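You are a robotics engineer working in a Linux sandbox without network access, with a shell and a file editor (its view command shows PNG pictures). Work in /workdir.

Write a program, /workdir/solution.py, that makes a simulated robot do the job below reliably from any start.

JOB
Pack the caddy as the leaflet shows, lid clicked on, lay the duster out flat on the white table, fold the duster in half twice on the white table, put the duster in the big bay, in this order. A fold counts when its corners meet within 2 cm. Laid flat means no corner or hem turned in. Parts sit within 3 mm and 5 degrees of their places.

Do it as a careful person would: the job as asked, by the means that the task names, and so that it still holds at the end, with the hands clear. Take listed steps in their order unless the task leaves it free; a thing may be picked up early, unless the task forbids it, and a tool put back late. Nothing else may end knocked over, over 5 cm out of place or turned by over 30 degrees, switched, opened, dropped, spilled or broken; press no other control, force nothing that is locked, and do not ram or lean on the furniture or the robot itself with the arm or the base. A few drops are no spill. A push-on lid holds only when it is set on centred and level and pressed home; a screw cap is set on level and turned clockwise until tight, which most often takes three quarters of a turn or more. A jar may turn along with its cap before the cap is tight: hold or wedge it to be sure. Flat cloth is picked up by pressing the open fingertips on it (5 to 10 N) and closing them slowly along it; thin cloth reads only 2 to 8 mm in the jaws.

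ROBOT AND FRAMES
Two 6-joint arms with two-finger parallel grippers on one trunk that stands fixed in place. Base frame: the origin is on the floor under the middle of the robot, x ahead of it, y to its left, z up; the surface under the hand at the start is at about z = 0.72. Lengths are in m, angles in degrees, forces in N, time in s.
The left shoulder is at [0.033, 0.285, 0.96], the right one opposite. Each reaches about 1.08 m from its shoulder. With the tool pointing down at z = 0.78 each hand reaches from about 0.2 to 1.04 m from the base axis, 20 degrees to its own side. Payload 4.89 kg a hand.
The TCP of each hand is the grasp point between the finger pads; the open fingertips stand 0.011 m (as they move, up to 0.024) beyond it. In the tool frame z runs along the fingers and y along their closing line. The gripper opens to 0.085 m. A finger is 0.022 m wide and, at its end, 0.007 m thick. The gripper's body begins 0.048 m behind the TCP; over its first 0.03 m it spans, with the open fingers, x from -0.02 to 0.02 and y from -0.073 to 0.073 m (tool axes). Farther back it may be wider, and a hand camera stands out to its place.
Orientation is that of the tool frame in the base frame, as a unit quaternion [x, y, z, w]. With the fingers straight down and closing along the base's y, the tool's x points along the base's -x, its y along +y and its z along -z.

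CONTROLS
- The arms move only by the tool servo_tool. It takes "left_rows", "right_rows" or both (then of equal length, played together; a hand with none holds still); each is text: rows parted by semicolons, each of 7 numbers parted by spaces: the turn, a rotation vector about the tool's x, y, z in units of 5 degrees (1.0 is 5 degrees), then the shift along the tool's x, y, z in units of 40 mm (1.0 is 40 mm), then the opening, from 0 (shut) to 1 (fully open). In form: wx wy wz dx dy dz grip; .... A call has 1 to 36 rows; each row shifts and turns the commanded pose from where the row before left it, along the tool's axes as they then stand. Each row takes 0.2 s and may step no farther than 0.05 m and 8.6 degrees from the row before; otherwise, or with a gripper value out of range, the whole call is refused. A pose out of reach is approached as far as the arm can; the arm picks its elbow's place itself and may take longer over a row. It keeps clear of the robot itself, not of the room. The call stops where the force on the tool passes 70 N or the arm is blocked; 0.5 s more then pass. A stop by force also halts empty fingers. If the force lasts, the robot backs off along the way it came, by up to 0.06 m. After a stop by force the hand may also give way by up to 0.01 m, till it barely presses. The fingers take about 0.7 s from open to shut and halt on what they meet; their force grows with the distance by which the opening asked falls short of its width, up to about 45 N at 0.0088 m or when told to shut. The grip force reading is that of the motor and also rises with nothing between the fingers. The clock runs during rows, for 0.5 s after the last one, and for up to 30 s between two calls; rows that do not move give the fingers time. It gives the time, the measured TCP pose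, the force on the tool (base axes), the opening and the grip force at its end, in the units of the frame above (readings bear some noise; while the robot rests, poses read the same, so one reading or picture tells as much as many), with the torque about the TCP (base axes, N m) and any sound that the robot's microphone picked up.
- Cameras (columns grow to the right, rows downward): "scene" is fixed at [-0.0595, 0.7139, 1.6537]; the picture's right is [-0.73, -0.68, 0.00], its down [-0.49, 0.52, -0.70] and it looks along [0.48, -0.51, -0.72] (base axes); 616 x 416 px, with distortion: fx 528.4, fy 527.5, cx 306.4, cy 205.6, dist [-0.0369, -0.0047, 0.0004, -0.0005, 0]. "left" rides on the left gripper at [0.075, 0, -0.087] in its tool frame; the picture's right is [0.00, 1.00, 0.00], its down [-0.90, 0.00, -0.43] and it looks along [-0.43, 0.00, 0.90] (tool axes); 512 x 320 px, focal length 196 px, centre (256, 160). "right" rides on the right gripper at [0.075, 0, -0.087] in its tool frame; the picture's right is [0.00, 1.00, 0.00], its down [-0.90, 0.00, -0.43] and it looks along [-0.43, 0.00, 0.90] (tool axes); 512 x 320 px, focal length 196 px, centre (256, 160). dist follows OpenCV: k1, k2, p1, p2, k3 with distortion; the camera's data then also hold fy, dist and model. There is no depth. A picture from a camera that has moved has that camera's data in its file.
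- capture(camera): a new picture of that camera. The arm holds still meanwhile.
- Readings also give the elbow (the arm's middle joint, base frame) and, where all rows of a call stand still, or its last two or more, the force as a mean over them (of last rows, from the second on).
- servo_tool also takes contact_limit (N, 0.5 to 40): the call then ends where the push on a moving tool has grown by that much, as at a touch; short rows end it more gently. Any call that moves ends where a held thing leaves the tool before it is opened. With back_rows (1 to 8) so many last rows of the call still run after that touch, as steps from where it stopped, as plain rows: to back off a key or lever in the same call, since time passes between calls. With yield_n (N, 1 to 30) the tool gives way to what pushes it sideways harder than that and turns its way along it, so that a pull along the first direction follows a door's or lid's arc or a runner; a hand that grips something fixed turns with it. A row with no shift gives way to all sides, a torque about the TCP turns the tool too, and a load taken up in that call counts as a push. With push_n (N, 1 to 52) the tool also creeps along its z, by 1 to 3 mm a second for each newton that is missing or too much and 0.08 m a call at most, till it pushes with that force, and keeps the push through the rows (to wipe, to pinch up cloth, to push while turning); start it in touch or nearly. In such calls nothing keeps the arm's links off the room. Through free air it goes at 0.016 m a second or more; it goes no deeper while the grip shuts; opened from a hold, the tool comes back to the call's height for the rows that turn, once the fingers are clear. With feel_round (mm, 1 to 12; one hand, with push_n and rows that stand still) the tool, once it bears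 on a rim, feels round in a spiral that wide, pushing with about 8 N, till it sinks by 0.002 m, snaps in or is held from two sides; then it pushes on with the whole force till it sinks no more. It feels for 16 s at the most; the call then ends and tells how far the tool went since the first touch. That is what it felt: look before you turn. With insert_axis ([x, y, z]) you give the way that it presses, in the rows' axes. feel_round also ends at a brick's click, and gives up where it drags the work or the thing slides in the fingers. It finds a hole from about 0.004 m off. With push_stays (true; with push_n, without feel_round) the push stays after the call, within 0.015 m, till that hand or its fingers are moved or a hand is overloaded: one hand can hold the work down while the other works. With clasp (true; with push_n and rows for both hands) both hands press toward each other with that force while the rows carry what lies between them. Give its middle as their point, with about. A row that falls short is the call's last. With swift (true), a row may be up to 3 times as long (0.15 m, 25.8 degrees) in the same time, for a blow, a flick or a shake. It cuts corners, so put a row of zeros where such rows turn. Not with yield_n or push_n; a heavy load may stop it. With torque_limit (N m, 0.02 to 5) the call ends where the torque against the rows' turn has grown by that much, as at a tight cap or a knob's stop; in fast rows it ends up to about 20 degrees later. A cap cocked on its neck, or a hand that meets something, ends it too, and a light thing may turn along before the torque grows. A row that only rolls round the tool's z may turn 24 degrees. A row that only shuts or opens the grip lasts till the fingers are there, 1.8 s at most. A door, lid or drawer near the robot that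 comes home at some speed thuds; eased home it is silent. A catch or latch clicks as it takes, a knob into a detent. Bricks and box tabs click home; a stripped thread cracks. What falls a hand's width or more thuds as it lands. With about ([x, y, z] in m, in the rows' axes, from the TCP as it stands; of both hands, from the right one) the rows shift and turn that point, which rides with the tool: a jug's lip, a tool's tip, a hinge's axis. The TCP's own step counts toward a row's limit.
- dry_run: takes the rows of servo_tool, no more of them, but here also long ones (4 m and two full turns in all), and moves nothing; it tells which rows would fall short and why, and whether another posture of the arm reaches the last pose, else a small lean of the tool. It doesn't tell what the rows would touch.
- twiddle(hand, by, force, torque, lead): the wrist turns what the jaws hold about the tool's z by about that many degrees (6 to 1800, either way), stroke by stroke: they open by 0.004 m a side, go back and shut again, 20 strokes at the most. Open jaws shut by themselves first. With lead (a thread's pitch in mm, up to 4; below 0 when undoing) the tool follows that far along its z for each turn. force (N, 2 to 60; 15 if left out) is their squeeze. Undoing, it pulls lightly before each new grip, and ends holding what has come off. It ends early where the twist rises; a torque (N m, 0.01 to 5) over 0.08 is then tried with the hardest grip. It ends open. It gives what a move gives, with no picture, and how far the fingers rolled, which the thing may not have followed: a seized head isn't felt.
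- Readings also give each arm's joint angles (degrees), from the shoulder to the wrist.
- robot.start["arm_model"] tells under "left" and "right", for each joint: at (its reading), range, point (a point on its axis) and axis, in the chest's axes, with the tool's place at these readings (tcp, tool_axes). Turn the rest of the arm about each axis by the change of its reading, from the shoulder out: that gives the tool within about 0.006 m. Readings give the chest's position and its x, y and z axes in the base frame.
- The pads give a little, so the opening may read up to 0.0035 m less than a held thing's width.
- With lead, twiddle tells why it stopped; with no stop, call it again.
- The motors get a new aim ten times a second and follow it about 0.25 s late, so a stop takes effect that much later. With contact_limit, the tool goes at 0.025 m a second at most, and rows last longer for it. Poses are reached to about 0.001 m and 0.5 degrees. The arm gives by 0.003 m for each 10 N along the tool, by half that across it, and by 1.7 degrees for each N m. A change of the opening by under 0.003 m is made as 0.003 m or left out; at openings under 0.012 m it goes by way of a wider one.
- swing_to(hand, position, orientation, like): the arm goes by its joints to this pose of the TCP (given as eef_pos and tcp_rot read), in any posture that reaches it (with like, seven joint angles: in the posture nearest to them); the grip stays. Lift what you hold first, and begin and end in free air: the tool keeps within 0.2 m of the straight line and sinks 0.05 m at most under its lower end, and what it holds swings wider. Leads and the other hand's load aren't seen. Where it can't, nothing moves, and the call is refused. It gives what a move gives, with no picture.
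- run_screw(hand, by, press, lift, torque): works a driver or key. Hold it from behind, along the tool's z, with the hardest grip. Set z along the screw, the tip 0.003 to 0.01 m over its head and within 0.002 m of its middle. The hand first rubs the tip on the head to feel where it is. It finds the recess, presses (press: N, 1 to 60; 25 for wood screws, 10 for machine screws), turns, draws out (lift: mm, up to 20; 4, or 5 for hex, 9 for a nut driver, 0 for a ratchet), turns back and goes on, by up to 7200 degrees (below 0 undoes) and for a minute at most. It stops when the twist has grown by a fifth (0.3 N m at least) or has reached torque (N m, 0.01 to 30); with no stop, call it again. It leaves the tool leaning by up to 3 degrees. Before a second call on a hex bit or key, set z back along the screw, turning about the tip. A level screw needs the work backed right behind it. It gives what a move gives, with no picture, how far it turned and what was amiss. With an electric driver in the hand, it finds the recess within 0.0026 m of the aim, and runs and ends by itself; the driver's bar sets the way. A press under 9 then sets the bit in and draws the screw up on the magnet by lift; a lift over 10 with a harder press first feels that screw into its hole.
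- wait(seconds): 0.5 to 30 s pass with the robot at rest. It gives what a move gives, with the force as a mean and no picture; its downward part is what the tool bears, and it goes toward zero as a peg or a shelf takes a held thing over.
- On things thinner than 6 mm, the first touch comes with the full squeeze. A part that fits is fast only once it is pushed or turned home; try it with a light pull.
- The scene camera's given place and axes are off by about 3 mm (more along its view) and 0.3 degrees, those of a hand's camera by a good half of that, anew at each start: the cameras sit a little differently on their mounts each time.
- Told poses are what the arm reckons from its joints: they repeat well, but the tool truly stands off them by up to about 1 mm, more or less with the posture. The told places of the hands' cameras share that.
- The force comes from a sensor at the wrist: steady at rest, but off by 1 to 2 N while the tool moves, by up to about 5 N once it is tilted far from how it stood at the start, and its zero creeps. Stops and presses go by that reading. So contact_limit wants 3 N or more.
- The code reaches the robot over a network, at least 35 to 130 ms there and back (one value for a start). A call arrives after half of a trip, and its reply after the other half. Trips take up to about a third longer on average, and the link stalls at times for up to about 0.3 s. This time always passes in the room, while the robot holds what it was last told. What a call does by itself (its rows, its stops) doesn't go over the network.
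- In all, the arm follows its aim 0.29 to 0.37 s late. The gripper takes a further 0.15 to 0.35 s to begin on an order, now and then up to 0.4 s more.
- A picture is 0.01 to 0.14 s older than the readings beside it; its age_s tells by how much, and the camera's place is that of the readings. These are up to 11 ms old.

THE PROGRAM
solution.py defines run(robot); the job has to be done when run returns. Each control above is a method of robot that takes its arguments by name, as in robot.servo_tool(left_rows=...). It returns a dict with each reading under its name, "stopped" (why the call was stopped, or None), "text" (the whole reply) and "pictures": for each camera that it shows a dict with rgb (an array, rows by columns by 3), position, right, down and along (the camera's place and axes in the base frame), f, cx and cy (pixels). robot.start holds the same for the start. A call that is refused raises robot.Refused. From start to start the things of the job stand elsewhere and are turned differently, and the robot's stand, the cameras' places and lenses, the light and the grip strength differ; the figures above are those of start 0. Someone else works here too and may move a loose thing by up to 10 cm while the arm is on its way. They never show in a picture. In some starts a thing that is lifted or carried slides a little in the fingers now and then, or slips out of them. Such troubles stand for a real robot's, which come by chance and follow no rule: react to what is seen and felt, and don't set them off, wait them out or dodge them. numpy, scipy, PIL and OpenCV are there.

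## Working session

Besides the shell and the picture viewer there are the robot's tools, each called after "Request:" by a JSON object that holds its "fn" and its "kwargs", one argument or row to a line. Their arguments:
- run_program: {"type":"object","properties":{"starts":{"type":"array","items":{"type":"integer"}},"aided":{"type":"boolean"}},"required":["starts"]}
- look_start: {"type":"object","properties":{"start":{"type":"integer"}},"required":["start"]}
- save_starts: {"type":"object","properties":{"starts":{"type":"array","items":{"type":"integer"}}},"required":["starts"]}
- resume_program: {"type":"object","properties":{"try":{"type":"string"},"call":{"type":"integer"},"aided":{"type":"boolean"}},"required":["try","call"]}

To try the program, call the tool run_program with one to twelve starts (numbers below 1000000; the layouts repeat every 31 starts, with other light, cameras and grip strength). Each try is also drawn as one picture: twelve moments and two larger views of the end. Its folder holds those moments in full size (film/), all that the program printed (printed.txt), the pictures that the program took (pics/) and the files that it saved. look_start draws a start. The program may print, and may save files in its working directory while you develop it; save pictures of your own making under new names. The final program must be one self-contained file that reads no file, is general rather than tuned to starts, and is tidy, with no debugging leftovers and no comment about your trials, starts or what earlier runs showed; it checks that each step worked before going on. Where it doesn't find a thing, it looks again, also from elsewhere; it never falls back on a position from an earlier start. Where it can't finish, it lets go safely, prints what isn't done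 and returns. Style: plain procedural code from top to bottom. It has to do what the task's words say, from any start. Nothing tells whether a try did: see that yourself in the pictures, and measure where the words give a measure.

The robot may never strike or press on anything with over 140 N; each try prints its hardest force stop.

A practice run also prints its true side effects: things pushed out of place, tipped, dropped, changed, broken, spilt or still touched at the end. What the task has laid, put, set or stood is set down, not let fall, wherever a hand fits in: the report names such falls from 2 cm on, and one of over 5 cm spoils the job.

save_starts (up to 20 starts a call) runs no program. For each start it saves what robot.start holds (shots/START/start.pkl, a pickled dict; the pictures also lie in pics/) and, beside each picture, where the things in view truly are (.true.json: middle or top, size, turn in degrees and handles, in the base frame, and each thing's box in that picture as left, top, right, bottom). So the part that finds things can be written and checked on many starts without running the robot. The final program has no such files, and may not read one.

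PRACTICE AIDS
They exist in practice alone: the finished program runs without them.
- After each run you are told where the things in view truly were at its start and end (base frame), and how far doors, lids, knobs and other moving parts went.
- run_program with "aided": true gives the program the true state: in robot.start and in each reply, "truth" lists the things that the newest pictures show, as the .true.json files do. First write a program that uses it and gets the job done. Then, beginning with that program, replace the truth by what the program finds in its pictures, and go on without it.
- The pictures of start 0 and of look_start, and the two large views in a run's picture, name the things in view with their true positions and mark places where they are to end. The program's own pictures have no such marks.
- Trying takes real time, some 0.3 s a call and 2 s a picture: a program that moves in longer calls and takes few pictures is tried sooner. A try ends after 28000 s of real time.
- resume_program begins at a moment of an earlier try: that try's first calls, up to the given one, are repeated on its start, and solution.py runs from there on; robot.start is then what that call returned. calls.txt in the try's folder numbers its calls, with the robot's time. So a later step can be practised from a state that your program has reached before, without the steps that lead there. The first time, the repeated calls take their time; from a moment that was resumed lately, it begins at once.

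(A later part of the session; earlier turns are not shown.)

```bash
cd /workdir; ls; cat dev/lab.py; cat src/h_run.py
```

```text
dev
pics
runs
shots
solution.py
src
start0
view
import os
LIMIT = 1e9; SKEW_OK = 0.009; BRUSH = 0.57; CURL_SIDE = 1; FOLD_GAP = 0.049; PLEAT_STEP = 0.00015; PLEAT_SHARE = 0.55; PLEAT_LATER = 0.7; PLEAT_GAIN = 20; FOLD_GAPS = (0.06, 0.07); FOLD_INSET = 0.022; TWO_HANDS = 1; ACROSS = 0.0; FOLD_PUSH = 12; FOLD_RUN = 0.22; BAY_OVERHANG = 0.01; BAY_SHARE = 0.5; BAY_PUSH = 12; ROUNDS = 11; STROKE_PUSH = 8; STROKE_BACK = 0.034; STROKE_STEP = -0.002; FOLD_SHORT = (-0.013, -0.005); BAY_BITE = 0.06; FOLD_OUT = 0.0; SECOND_INSET = 0.06; SAME_EDGE = 1; PREPRESS = 1; BAY_INSET = 0; PINCH_PUSH = 12; SHARE = 0.35
def K():
    return np.array(TRUTH['duster']['own_corners'])
def meet(tag, say=True):
    k = K()
    text = '%s %s z%s %s %s' % (tag, sorted(round(length(k[i] - k[j]) * 1000) for i in range(4) for j in range(i)), np.round(k[:, 2] * 1000 - 720).astype(int).tolist(), TRUTH['duster']['lies_open'], TRUTH['duster']['top_z'])
    log('MEET', text)
    if say: print(text)
def lab_begin(robot, caddy, holder, spot):
    begin(robot)
    now['opening'] = {h: FULL_OPEN for h in HANDS}
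    for h in HANDS: now['yaw'][h] = where(h)[3]
    now['spot'] = now['duster'] = np.array(spot); now['heap'] = None; now['held'] = []; now['open sides'] = []
    now['packed'] = list(PARTS); note_caddy(np.array(caddy)); now['feet'] = {n: PARTS[n]['rest'] for n in PARTS}; now['places']['holder'] = np.array(holder)
    grid = make_grid(np.array(caddy[:2]) + [-0.195, -0.86], np.array(caddy[:2]) + [0.41, -0.2], 0.005); now['clear'] = (grid, np.ones(grid['shape'], bool))
def pop():
    lines = open('/workdir/dev/queue.txt').read().strip().split('\n')
    open('/workdir/dev/queue.txt', 'w').write('\n'.join(lines[1:]) + '\n')
    print(lines[0]); log('PARAMS', lines[0])
    V = eval('dict(%s)' % lines[0]); globals().update({k: v for k, v in V.items() if k.isupper()})
    return V
def log_fold(lay, layers):
    k = K(); out = []
    for t, o in list(zip(lay['targets'], lay['targets'][::-1]))[:3 - layers]:
        q = k[np.argsort(np.linalg.norm(k[:, :2] - t, axis=1))[:2 * layers]]; q = q[np.argsort(q[:, 2])]
        side = unit(t - o); d = q[layers:] - q[:layers].mean(0)
        out += [[round(1000 * x) for x in (e[:2] @ lay['way'], e[:2] @ side, e[2])] for e in d]
    log('FOLDERR', layers, out)
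def log_sheet(sheet):
    log("SHEET", sheet["area"] / DUSTER_SIDE ** 2, sheet["sides"], sheet["corner gaps"], sheet["hem gaps"], true_skew(sheet), np.round(K()[:, 2] * 1000 - 720))
def no_packing(robot):
    find_parts(robot, ("holder", "cork", "tin", "lid"), find_caddy(robot))
    for n in ('brush', 'stick'): now['places'].pop(n)
def log_measure(sheet, heights):
    k = K(); k = k[[np.argmin(np.linalg.norm(k[:, :2] - c, axis=1)) for c in sheet['corners']]]
    log("SHEET2", sheet["area"] / DUSTER_SIDE ** 2, sheet["sides"], sheet["corner gaps"], 'h', np.round(heights * 1000), 'true', np.round(k[:, 2] * 1000 - 720), np.round((k[:, :2] - sheet['corners']) * 1000))
def log_halves(tag, lay, layers):
    k = K(); hand = next(iter(lay['grips'])); c = np.mean([tips(h) for h in lay['grips']], 0)
    out = spun(lay['grips'][hand]['out'], where(hand)[3] - lay['poses'][hand][3])
    if tag in ("land", "end"): out = lay["way"]
    if tag == 'pinch': now['k order'] = np.lexsort(((k[:, :2] - c[:2]) @ out, (k[:, :2] - c[:2]) @ leftward(out) * (layers == 1) > 0))
    q = k[now['k order']]
    text = '%s %s' % (tag, ' '.join('(%d %d %d)' % (round((x - c)[:2] @ out * 1000), round((x - c)[:2] @ leftward(out) * 1000), round(x[2] * 1000 - 720)) for x in q))
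    log('HALVES', text)
    if now.get('say'): print('  ', text, [width(h) for h in lay['grips']])
COMB_WORTH = 3.0; FOLD_GAPS = ((0.07, 0.072), (0.07, 0.082, 0.066))
RNG = np.random.default_rng(1)
def uncurl_variant(sheet, i, tip, out):
    kind = int(RNG.integers(3)); inside = (0.012, 0.021, 0.016)[kind]
    if kind == 2:
        c = sheet['corners']; hems = sorted([unit(c[i] - c[i - 1]), unit(c[i] - c[i - 3])], key=lambda h: -abs(h[0]))
        out, tip = hems[0], tip - hems[1] * 0.016
    now['uncurl'] = (kind, K(), sheet['middle'])
    return tip, out, inside
def log_uncurl(tip):
    kind, k0, mid = now['uncurl']; i = int(np.argmin(np.linalg.norm(k0[:, :2] - tip, axis=1))); k = K(); o = unit(k0[i, :2] - mid)
    log('UNCURL', kind, i, 'z', round(k0[i, 2] * 1000 - 720), round(k[i, 2] * 1000 - 720), 'out', round((k - k0)[i, :2] @ o * 1000), 'aside', round((k - k0)[i, :2] @ leftward(o) * 1000), 'aim', round((tip - k0[i, :2]) @ o * 1000), 'top', TRUTH['duster']['top_z'])
FOLD_PUSH = (12, 12); CREASE = True; FOLD_LOW = 0.016; HUNG = False; BAY_FURTHER = 0.012; ROUNDS = 30
FOLD_GAPS = ((0.07, 0.072), (0.07, 0.0701, 0.078, 0.066))
def spread(n):
    k = K(); d = sorted(length(k[i] - k[j]) for i in range(4) for j in range(i))
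    return d[1] if n == 1 else d[-1]
TOGETHER = False; STRIDE = 0.004; BOTH = 0.0; OPEN_INSET = 0.022; OFFSET = 0.0
SCOOP_LEAN = 30.0; SCOOP_INSET = 0.05; OVERHANG = 0.016; LAND_SHORT = 0.008; FOLD_GAPS = ((0.049, 0.05), (0.07, 0.066)); CREASE = False
def say(tag):
    k = K(); o = now.setdefault('order', np.lexsort((k[:, 2], k[:, 1] > k[:, 1].mean())))
    print('%-6s' % tag, ' '.join('(%d %d %d)' % tuple(np.round(q * 1000 - [0, 0, 720])) for q in k[o]), 'top', TRUTH['duster']['top_z'], 'spread', round(spread(2) * 1000), now['clock'])

LAND_SHORT = 0.0; CORNER_OVERHANG = 0.027; BAY_REACH = 0.092
BAY_ROUTE = ((0.24, 0.27, 0.0), (0.235, 0.235, 0.0), (0.13, 0.125, -15.0), (0.045, 0.04, -30.0), (0.0, 0.02, -30.0))
SIDE_OK = 0.02; GAP_OK = 0.02; ATTEMPTS = 5; LIMIT = 760
def variant():
    global BAY_ROUTE
    k = int(now['clock'] * 10) % 2; log('VARIANT', k)
    BAY_ROUTE = (((0.24, 0.27, 0.0), (0.235, 0.235, 0.0), (0.13, 0.125, -15.0), (0.045, 0.04, -30.0), (0.0, 0.02, -30.0)),
                 ((0.215, 0.27, 0.0), (0.21, 0.22, 0.0), (0.11, 0.12, -15.0), (0.028, 0.04, -30.0), (0.0, 0.02, -30.0)))[k]
BAY_REACH = 0.088
def say(tag):
    k = K(); log('SAY %-6s' % tag, ' '.join('(%d %d %d)' % tuple(np.round(q * 1000 - [0, 0, 720])) for q in k), 'top', TRUTH['duster']['top_z'], 'spread', round(spread(2) * 1000), now['clock'])


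# ---------------------------------------------------------------- the job

def make_sure_of_fold(sheet, folds):
    """A fold that misses its mark leaves the outline too large, or notched at a corner."""
    wanted = np.array([0.5, 0.5, 1.0, 1.0] if folds == 1 else [0.5] * 4) * DUSTER_SIDE - 0.005
    log("CHECK", folds, np.sort(sheet["sides"]) - wanted, sheet["corner gaps"], sheet["hem gaps"]); meet("fold%d" % folds, False)  # dev
    if np.abs(np.sort(sheet["sides"]) - wanted).max() > SIDE_OK or sheet["corner gaps"].max() > GAP_OK:
        raise Trouble("the corners did not meet in fold %d" % folds)
    return sheet


def stow_duster(robot):
    """Lay out the duster, fold it twice and put it in the bay. A step that fails starts all that over."""
    for _ in range(ATTEMPTS):
        sheet = lay_out_flat(robot)
        meet("flat", False); variant()  # dev
        try:
            sheet = make_sure_of_fold(fold_in_half(robot, sheet, 1), 1)
            sheet = make_sure_of_fold(fold_again(robot, sheet), 2)
            put_in_bay(robot, sheet)
            meet("bay")  # dev
            look_in_bay(robot)
            if now["clock"] < LIMIT - 200: take_from_bay(robot); continue  # dev
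            return
        except Trouble as trouble:
            log("TROUBLE", trouble); meet("trouble", False)  # dev
            drop_everything(robot)
            draw_back(robot)
    raise Trouble("the duster would not fold")


def run(robot):
    begin(robot)
    undone = "The caddy is not packed, and the duster is not folded and put away"
    try:
        pack_caddy(robot)
        undone = "The duster is not folded and put away"
        find_work_spot(robot)
        stow_duster(robot)
    except (Trouble, robot.Refused) as trouble:
        print("%s: %s." % (undone, trouble))
    move(robot, {hand: [leaned_to_reach(hand, at_height(where(hand), max(0.95, where(hand)[2]))), rest_pose(hand)] for hand in HANDS})
```

```bash
cd /workdir; cat src/g_folds.py
```

```text
# ---------------------------------------------------------------- folding over from the table's edge
# The strip is slid till its end overhangs the near edge. There one finger gets under both layers,
# so that they are taken without a crease, and the end is rolled over onto the far one.

SCOOP_GAP = 0.07
SCOOP_PATH = [(0.04, -0.026), (0.005, -0.026), (0.005, 0.006)]


def finger_pose(point, lean, gap, side, yaw=-90.0):
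    """A hand that leans along its closing line, with the inner edge of its rear (-1) or front (1) fingertip at a point."""
    p = pose(point, point[2], yaw, lean * toward(yaw + 90))
    p[:3] -= axes(p) @ [0.0, side * gap / 2, tip_length(gap)]
    return p


def scooping(hand, y, beyond, above, gap=SCOOP_GAP):
    """A hand that leans ahead, with the lower fingertip this far beyond the table's near edge and above its top."""
    return finger_pose([now["edge"] - beyond, y, TABLE_Z + above], -SIDE[hand] * SCOOP_LEAN, gap, SIDE[hand], SIDE[hand] * 90)


def way_down(hand, y):
    """The poses that bring a hand down beside the table's near edge."""
    beside = scooping(hand, y, *SCOOP_PATH[0])
    return [at_height(beside, 0.92), raised(beside, 0.05), beside]


def scooping_line(robot, hand, choices):
    """The first y of these at which a hand can get under what overhangs the table's edge, or None."""
    routes = ((y, way_down(hand, y) + [scooping(hand, y, 0.0, 0.005, 0.0)]) for y in choices)
    return next((y for y, route in routes if arms_can(robot, approach({})[:2] + [{hand: p} for p in route])), None)


def scoop(robot, hand, y, layers):
    """From beside the table, lift one finger under the cloth that overhangs, and shut the other on it."""
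    go(robot, {hand: [scooping(hand, y, *station) for station in SCOOP_PATH[1:]]}, speed=0.06, rest=1)
    if layers == 4: snap(robot, hand); say("under")  # dev
    gaps = np.linspace(SCOOP_GAP, 0.0, 13)
    play(robot, {hand: [(scooping(hand, y, *SCOOP_PATH[-1], lagging), gap) for lagging, gap in zip(gaps, [*gaps[1:], 0.0])]})
    set_jaws(robot, [hand], 0.0)
    log("SCOOP", layers, width(hand)); snap(robot, hand)  # dev
    if width(hand) < 0.0007 + 0.00055 * layers:
        raise Trouble("the duster's edge was not caught")


def shove(robot, place, across, legs):
    """Press two fingertips on the folded duster, either side of a place, and slide it over the table by these shifts and turns."""
    half_turn = sum(spin for _, spin in legs) / 2
    p = tips_pose(place, TABLE_Z + 0.008, wrap(heading(across) + half_turn - 115, 180) + 25 - half_turn, (0.0, 0.0), SCOOP_GAP)
    go(robot, routes_of(approach({"right": p})), 0.02, opening=SCOOP_GAP)
    press_evenly(robot, "right", p, dict(pleat_grip(place, across, SCOOP_GAP), push=6))
    for shift, spin in legs:
        shares = np.linspace(0.0, 1.0, math.ceil(max(length(shift) / 0.012, abs(spin) / 6)) + 2)[1:]
        play(robot, {"right": [(where("right") + pose(shift, 0.0, spin) * share, SCOOP_GAP) for share in shares]}, push_n=6, push_stays=True)
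    go(robot, {"right": raised(where("right"), 0.05)}, 0.03)


def last_fold(sheet):
    """The middle of the sheet's last fold, and the way that it faces."""
    sides = np.roll(sheet["corners"], -1, axis=0) - sheet["corners"]
    i = np.argmin([leftward(unit(side)) @ now["spine"] for side in sides])
    return sheet["corners"][i] + sides[i] / 2, -leftward(unit(sides[i] - sides[i - 2]))


def turn_to(robot, sheet, facing, pivot, middle):
    """Slide the folded duster to a pivot, turn it there till its last fold faces a heading, and slide its middle to a place."""
    out = last_fold(sheet)[1]
    legs = [(pivot - sheet["middle"], 0.0), (np.zeros(2), wrap(facing - heading(out)) * 1.04), (middle - pivot, 0.0)]
    shove(robot, sheet["middle"], leftward(out), legs)
    now["spine"], now["open"], now["duster"] = toward(facing), spun(now["open"], facing - heading(out)), middle


def feel_edge(robot, y):
    """Note where the table's near edge is, by a light touch."""
    beside = scooping("right", y, 0.02, -0.012)
    go(robot, {"right": [at_height(beside, 0.92), raised(beside, 0.04), beside]}, opening=SCOOP_GAP, rest=1)
    if not move(robot, {"right": shifted(beside, [0.04, 0.0])}, speed=0.015, contact_limit=3):
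        raise Trouble("the table's edge is not to be felt")
    now["edge"] += where("right")[0] - beside[0] - 0.02
    log("EDGE", now["edge"] - TRUTH.get("white table", {"top": [0, 0]})["top"][0] + 0.304)  # dev
    go(robot, {"right": [scooping("right", y, 0.015, above) for above in (-0.012, 0.08)]}, 0.02)


def ends_of(sheet):
    """The near and the far end of a strip that lies along x, each as its right and its left corner."""
    by_x = sheet["corners"][np.argsort(sheet["corners"][:, 0])]
    return [end[np.argsort(end[:, 1])] for end in (by_x[:2], by_x[2:])]


def slide_over_edge(robot, sheet):
    """Draw the strip toward the robot till its end overhangs. Gives its length and its two open corners."""
    near, far = ends_of(sheet)
    hem = length(far[1] - near[1])
    for _ in range(3):
        way = unit(far.mean(0) - near.mean(0))
        lacking = far[1, 0] - hem - (now["edge"] - OVERHANG)
        log("OVER", hem, lacking, heading(way))  # dev
        if abs(lacking) < 0.004 and abs(heading(way)) < 3:
            return hem, near[1], far[1]
        shove(robot, far.mean(0) - way * (hem - 0.075), leftward(way), [([-lacking - 0.08 * way[1], 0.0], -heading(way))])
        now["duster"] = np.array([now["edge"] + 0.145, near[:, 1].mean()])
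        near, far = ends_of(measure_sheet(robot, 1))
    raise Trouble("the duster would not lie at the table's edge")


def corner_near(view, corner, ways):
    """Where a corner of the duster shows in a close view, given where it is expected and the ways out across its two edges."""
    outline = duster_outline([view], corner, 0.06)
    for out, along in (ways, ways[::-1]) if outline is not None else ():
        edge = outline[(np.abs((outline - corner) @ along + 0.02) < 0.011) & (np.abs((outline - corner) @ out) < 0.02)]
        if len(edge) > 15:
            corner = corner + out * np.median((edge - corner) @ out)
    return corner


def rolling(start, end, back):
    """The poses that roll a held end over from start to end, where the hand leans back by so much."""
    stations = ((0.05, 0.035, SCOOP_LEAN), (0.25, 0.08, SCOOP_LEAN / 2), (0.55, 0.08, -back / 2), (0.8, 0.05, -back), (1.0, 0.012, -back))
    return [finger_pose([*(start + (end - start) * share), TABLE_Z + height], lean, 0.0, -1) for share, height, lean in stations]


def fold_over(robot, hem, near, far):
    """Scoop up the strip's overhanging end and lay its open corner on the far one, which is watched on the way."""
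    y = near[1] - SCOOP_INSET
    go(robot, {"right": way_down("right", y)}, opening=SCOOP_GAP, rest=1)
    log("NEAR", near, K()[np.argsort(K()[:, 0])[:2]])  # dev
    near = corner_near(snap(robot, "right"), np.array([now["edge"] - 0.008, near[1]]), (toward(180), toward(90)))
    log("NEAR", near)  # dev
    scoop(robot, "right", y, 2)
    start = np.array([now["edge"] - 0.005, y])
    end = far - [0.025, SCOOP_INSET]
    back = next(back for back in range(35, -11, -5) if reachable("right", finger_pose([far[0] + 0.03, end[1], TABLE_Z + 0.02], -back, 0.0, -1)))
    carry_through(robot, [{"right": p} for p in rolling(start, end, back)[:4]], 0.08)
    log("FAR", far, K()[np.argsort(K()[:, 2])[:2]])  # dev
    far = corner_near(snap(robot, "right"), far - [0.004, 0.0], (toward(0), toward(90)))
    bite = hem - (far[0] - start[0])
    end = far - [bite + LAND_SHORT, near[1] - y]
    log("FAR", far, bite, back)  # dev
    carry_through(robot, [{"right": rolling(start, end, back)[-1]}], 0.06, 0.008)
    snap(robot, "right")  # dev
    gaps = np.linspace(0.0, 0.024, 5)
    leaving = [finger_pose([end[0] + ahead, end[1], TABLE_Z + height], -back, gap, 1) for ahead, height, gap in
               [(0.001, 0.0115, gap) for gap in gaps] + [(bite + 0.016, 0.011, gaps[-1]), (bite + 0.025, 0.06, gaps[-1])]]
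    play(robot, {"right": list(zip(leaving, [*gaps[1:], gaps[-1]]))})
    go(robot, {"right": leaving[-2:]}, 0.02, speed=0.06)
    snap(robot, "right")  # dev
    now["spine"], now["open"], now["duster"] = toward(180), toward(45), far - 0.083


def fold_again(robot, sheet):
    """Fold the strip in half and give it as it then lies. Where the robot stands too near to the table for a scoop, it takes a pleat."""
    y = scooping_line(robot, "right", now["spot"][1] + np.array([0.08, 0.11, 0.03]))
    turn_to(robot, sheet, -90.0, now["spot"], np.array([now["spot"][0], now["spot"][1] if y is None else y - 0.03]))
    if y is None:
        return fold_in_half(robot, measure_sheet(robot, 1), 2)
    feel_edge(robot, y)
    fold_over(robot, *slide_over_edge(robot, measure_sheet(robot, 1)))
    return measure_sheet(robot, 2)


# ---------------------------------------------------------------- into the bay

def corner_over_edge(robot, sheet, y):
    """Turn the folded duster till its four corners point at the robot, and slide them over the table's edge. Gives their y."""
    for _ in range(3):
        i = np.argmax(sheet["corners"] @ now["open"])
        out = unit(unit(sheet["corners"][i] - sheet["corners"][i - 1]) + unit(sheet["corners"][i] - sheet["corners"][i - 3]))
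        spin, reach = wrap(180 - heading(out)), (sheet["corners"][i] - sheet["middle"]) @ out + 0.003
        now["duster"] = np.array([now["edge"] - CORNER_OVERHANG + reach, y])
        shift = now["duster"] - sheet["middle"]
        log("CORNER", spin, shift, sheet["corners"][i], K().mean(0))  # dev
        if abs(spin) < 8 and abs(shift[0]) < 0.005 and abs(shift[1]) < 0.02:
            return sheet["corners"][i, 1]
        shove(robot, sheet["middle"], leftward(out), [(np.zeros(2), spin * 1.04), (shift, 0.0)])
        say("edge")  # dev
        sheet, now["open"] = measure_sheet(robot, 2), toward(180)
    raise Trouble("the duster would not lie at the table's edge")


def put_in_bay(robot, sheet):
    """Scoop the folded duster up by its four corners, and draw it down across the bay from corner to corner."""
    caddy = now["places"]["caddy"]
    bay, yaw = in_base(caddy, BAY_MIDDLE), caddy[2] + 45
    y = scooping_line(robot, PACKER, caddy[1] - np.array([0.35, 0.3, 0.4]))
    if y is None:
        return pinch_into_bay(robot, sheet)
    y = corner_over_edge(robot, sheet, y)
    go(robot, routes_of(approach({})[:2]), 0.03)
    go(robot, {PACKER: way_down(PACKER, y)}, opening=SCOOP_GAP, rest=1)
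    snap(robot, PACKER); say("ready")  # dev
    scoop(robot, PACKER, y, 4)
    say("scoop")  # dev
    way, held = toward(yaw + 90), tips(PACKER)[:2]
    goal = bay + way * BAY_REACH
    stations = [finger_pose([*held, TABLE_Z + height], lean, 0.0, 1, 90.0) for height, lean in ((0.04, -SCOOP_LEAN), (0.27, 0.0))]
    stations += [finger_pose([*(goal - way * back), TABLE_Z + height], lean, 0.0, 1, yaw) for back, height, lean in BAY_ROUTE]
    stations = [leaned_to_reach(PACKER, p) for p in stations]
    carry_through(robot, [{PACKER: p} for p in stations[:3]], 0.1)
    say("hang"); snap(robot, PACKER)  # dev
    carry_through(robot, [{PACKER: p} for p in stations[3:]], 0.08, 0.008)
    say("land"); snap(robot, PACKER)  # dev
    gaps = np.linspace(0.0, 0.028, 5)
    leaving = [finger_pose([*goal, TABLE_Z + BAY_ROUTE[-1][1]], BAY_ROUTE[-1][2], gap, 1, yaw) for gap in gaps]
    play(robot, {PACKER: list(zip(leaving, [*gaps[1:], gaps[-1]]))})
    go(robot, {PACKER: [leaving[-1] + [*way * ahead, up, 0, 0, 0] for ahead, up in ((0.022, 0.008), (0.045, 0.06))]}, 0.02, speed=0.06)
    snap(robot, PACKER)  # dev


def pinch_into_bay(robot, sheet):
    """Turn the folded duster on the table, take it by its last fold, and trail it over the wall into the bay."""
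    caddy = now["places"]["caddy"]
    bay, way = in_base(caddy, BAY_MIDDLE), toward(caddy[2] + 90)
    start = bay + way * ((now["spot"] - bay) @ way + 0.05)
    turn_to(robot, sheet, heading(way), start, start)
    sheet = measure_sheet(robot, 2)
    meet("turned", False)  # dev
    corners = sheet["corners"]
    middles = (corners + np.roll(corners, -1, axis=0)) / 2
    i = np.argmax(middles @ way)
    out = -leftward(unit(corners[i - 3] - corners[i]))
    grip = dict(edge_grip(middles[i], out, 4, BAY_OVERHANG, BAY_BITE), push=BAY_PUSH)
    goal = bay + way * ((grip["at"] - sheet["middle"]) @ out + BAY_FURTHER)
    run, wall = (goal - grip["at"]) @ way, (goal - bay) @ way + 0.1
    route = [(0.3, run * 0.3 - 0.02, 0.02), (1.0, run - 0.06, 0.055), (1.0, wall - 0.045, 0.055), (1.0, 0.045, 0.03)]
    lay = take_hold(robot, [plan_lay({PACKER: grip}, heading(way) - heading(out), way, goal, route, floor=FLOOR_Z, into=["caddy"])])
    log_halves("pinch", lay, 2)  # dev
    carry_through(robot, stations_of(lay), 0.09, 0.008)
    snap(robot, PACKER); log_halves("land", lay, 2)  # dev
    let_go(robot, dict(lay, stroke=0.078))
    log_halves("end", lay, 2)  # dev


def look_in_bay(robot):
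    spot = in_base(now["places"]["caddy"], BAY_MIDDLE)
    return [overhead(robot, spot, 0.3, yaw, 12.0, PACKER) for yaw in (-90.0, 0.0)]


def take_from_bay(robot):
    """Lift the duster out of the bay by its top layer and lay it on the table."""
    caddy, lays = now["places"]["caddy"], []
    way = toward(caddy[2] - 90)
    grip = dict(pleat_grip(in_base(caddy, BAY_MIDDLE), -way, 0.05), floor=FLOOR_Z + 0.008)
    for further in (0.12, 0.04, -0.04, -0.12):
        route = [(0.0, 0.0, 0.2), (0.0, 0.0, 0.36), (0.5, 0.1, 0.36), (1.0, 0.2, 0.33), (1.0, 0.13, 0.2)]
        lays.append(plan_lay({PACKER: grip}, 0.0, way, now["spot"] + way * further, route, into=["caddy"]))
    lay = take_hold(robot, [dict(lay, cost=cost) for cost, lay in enumerate(lays) if lay])
    carry_through(robot, stations_of(lay))
    now["duster"], now["open"] = now["spot"], np.zeros(2)
    drop_everything(robot)


def draw_back(robot):
    """Slide a duster that lies at the table's edge back to the work spot."""
    outline = look_at_duster(robot)
    if outline[:, 0].min() < now["edge"] + 0.01:
        place = outline.mean(0)
        shove(robot, place, toward(90), [(np.array([max(0.08, now["spot"][0] - place[0]), 0.0]), 0.0)])
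        now["duster"] = now["spot"]
```

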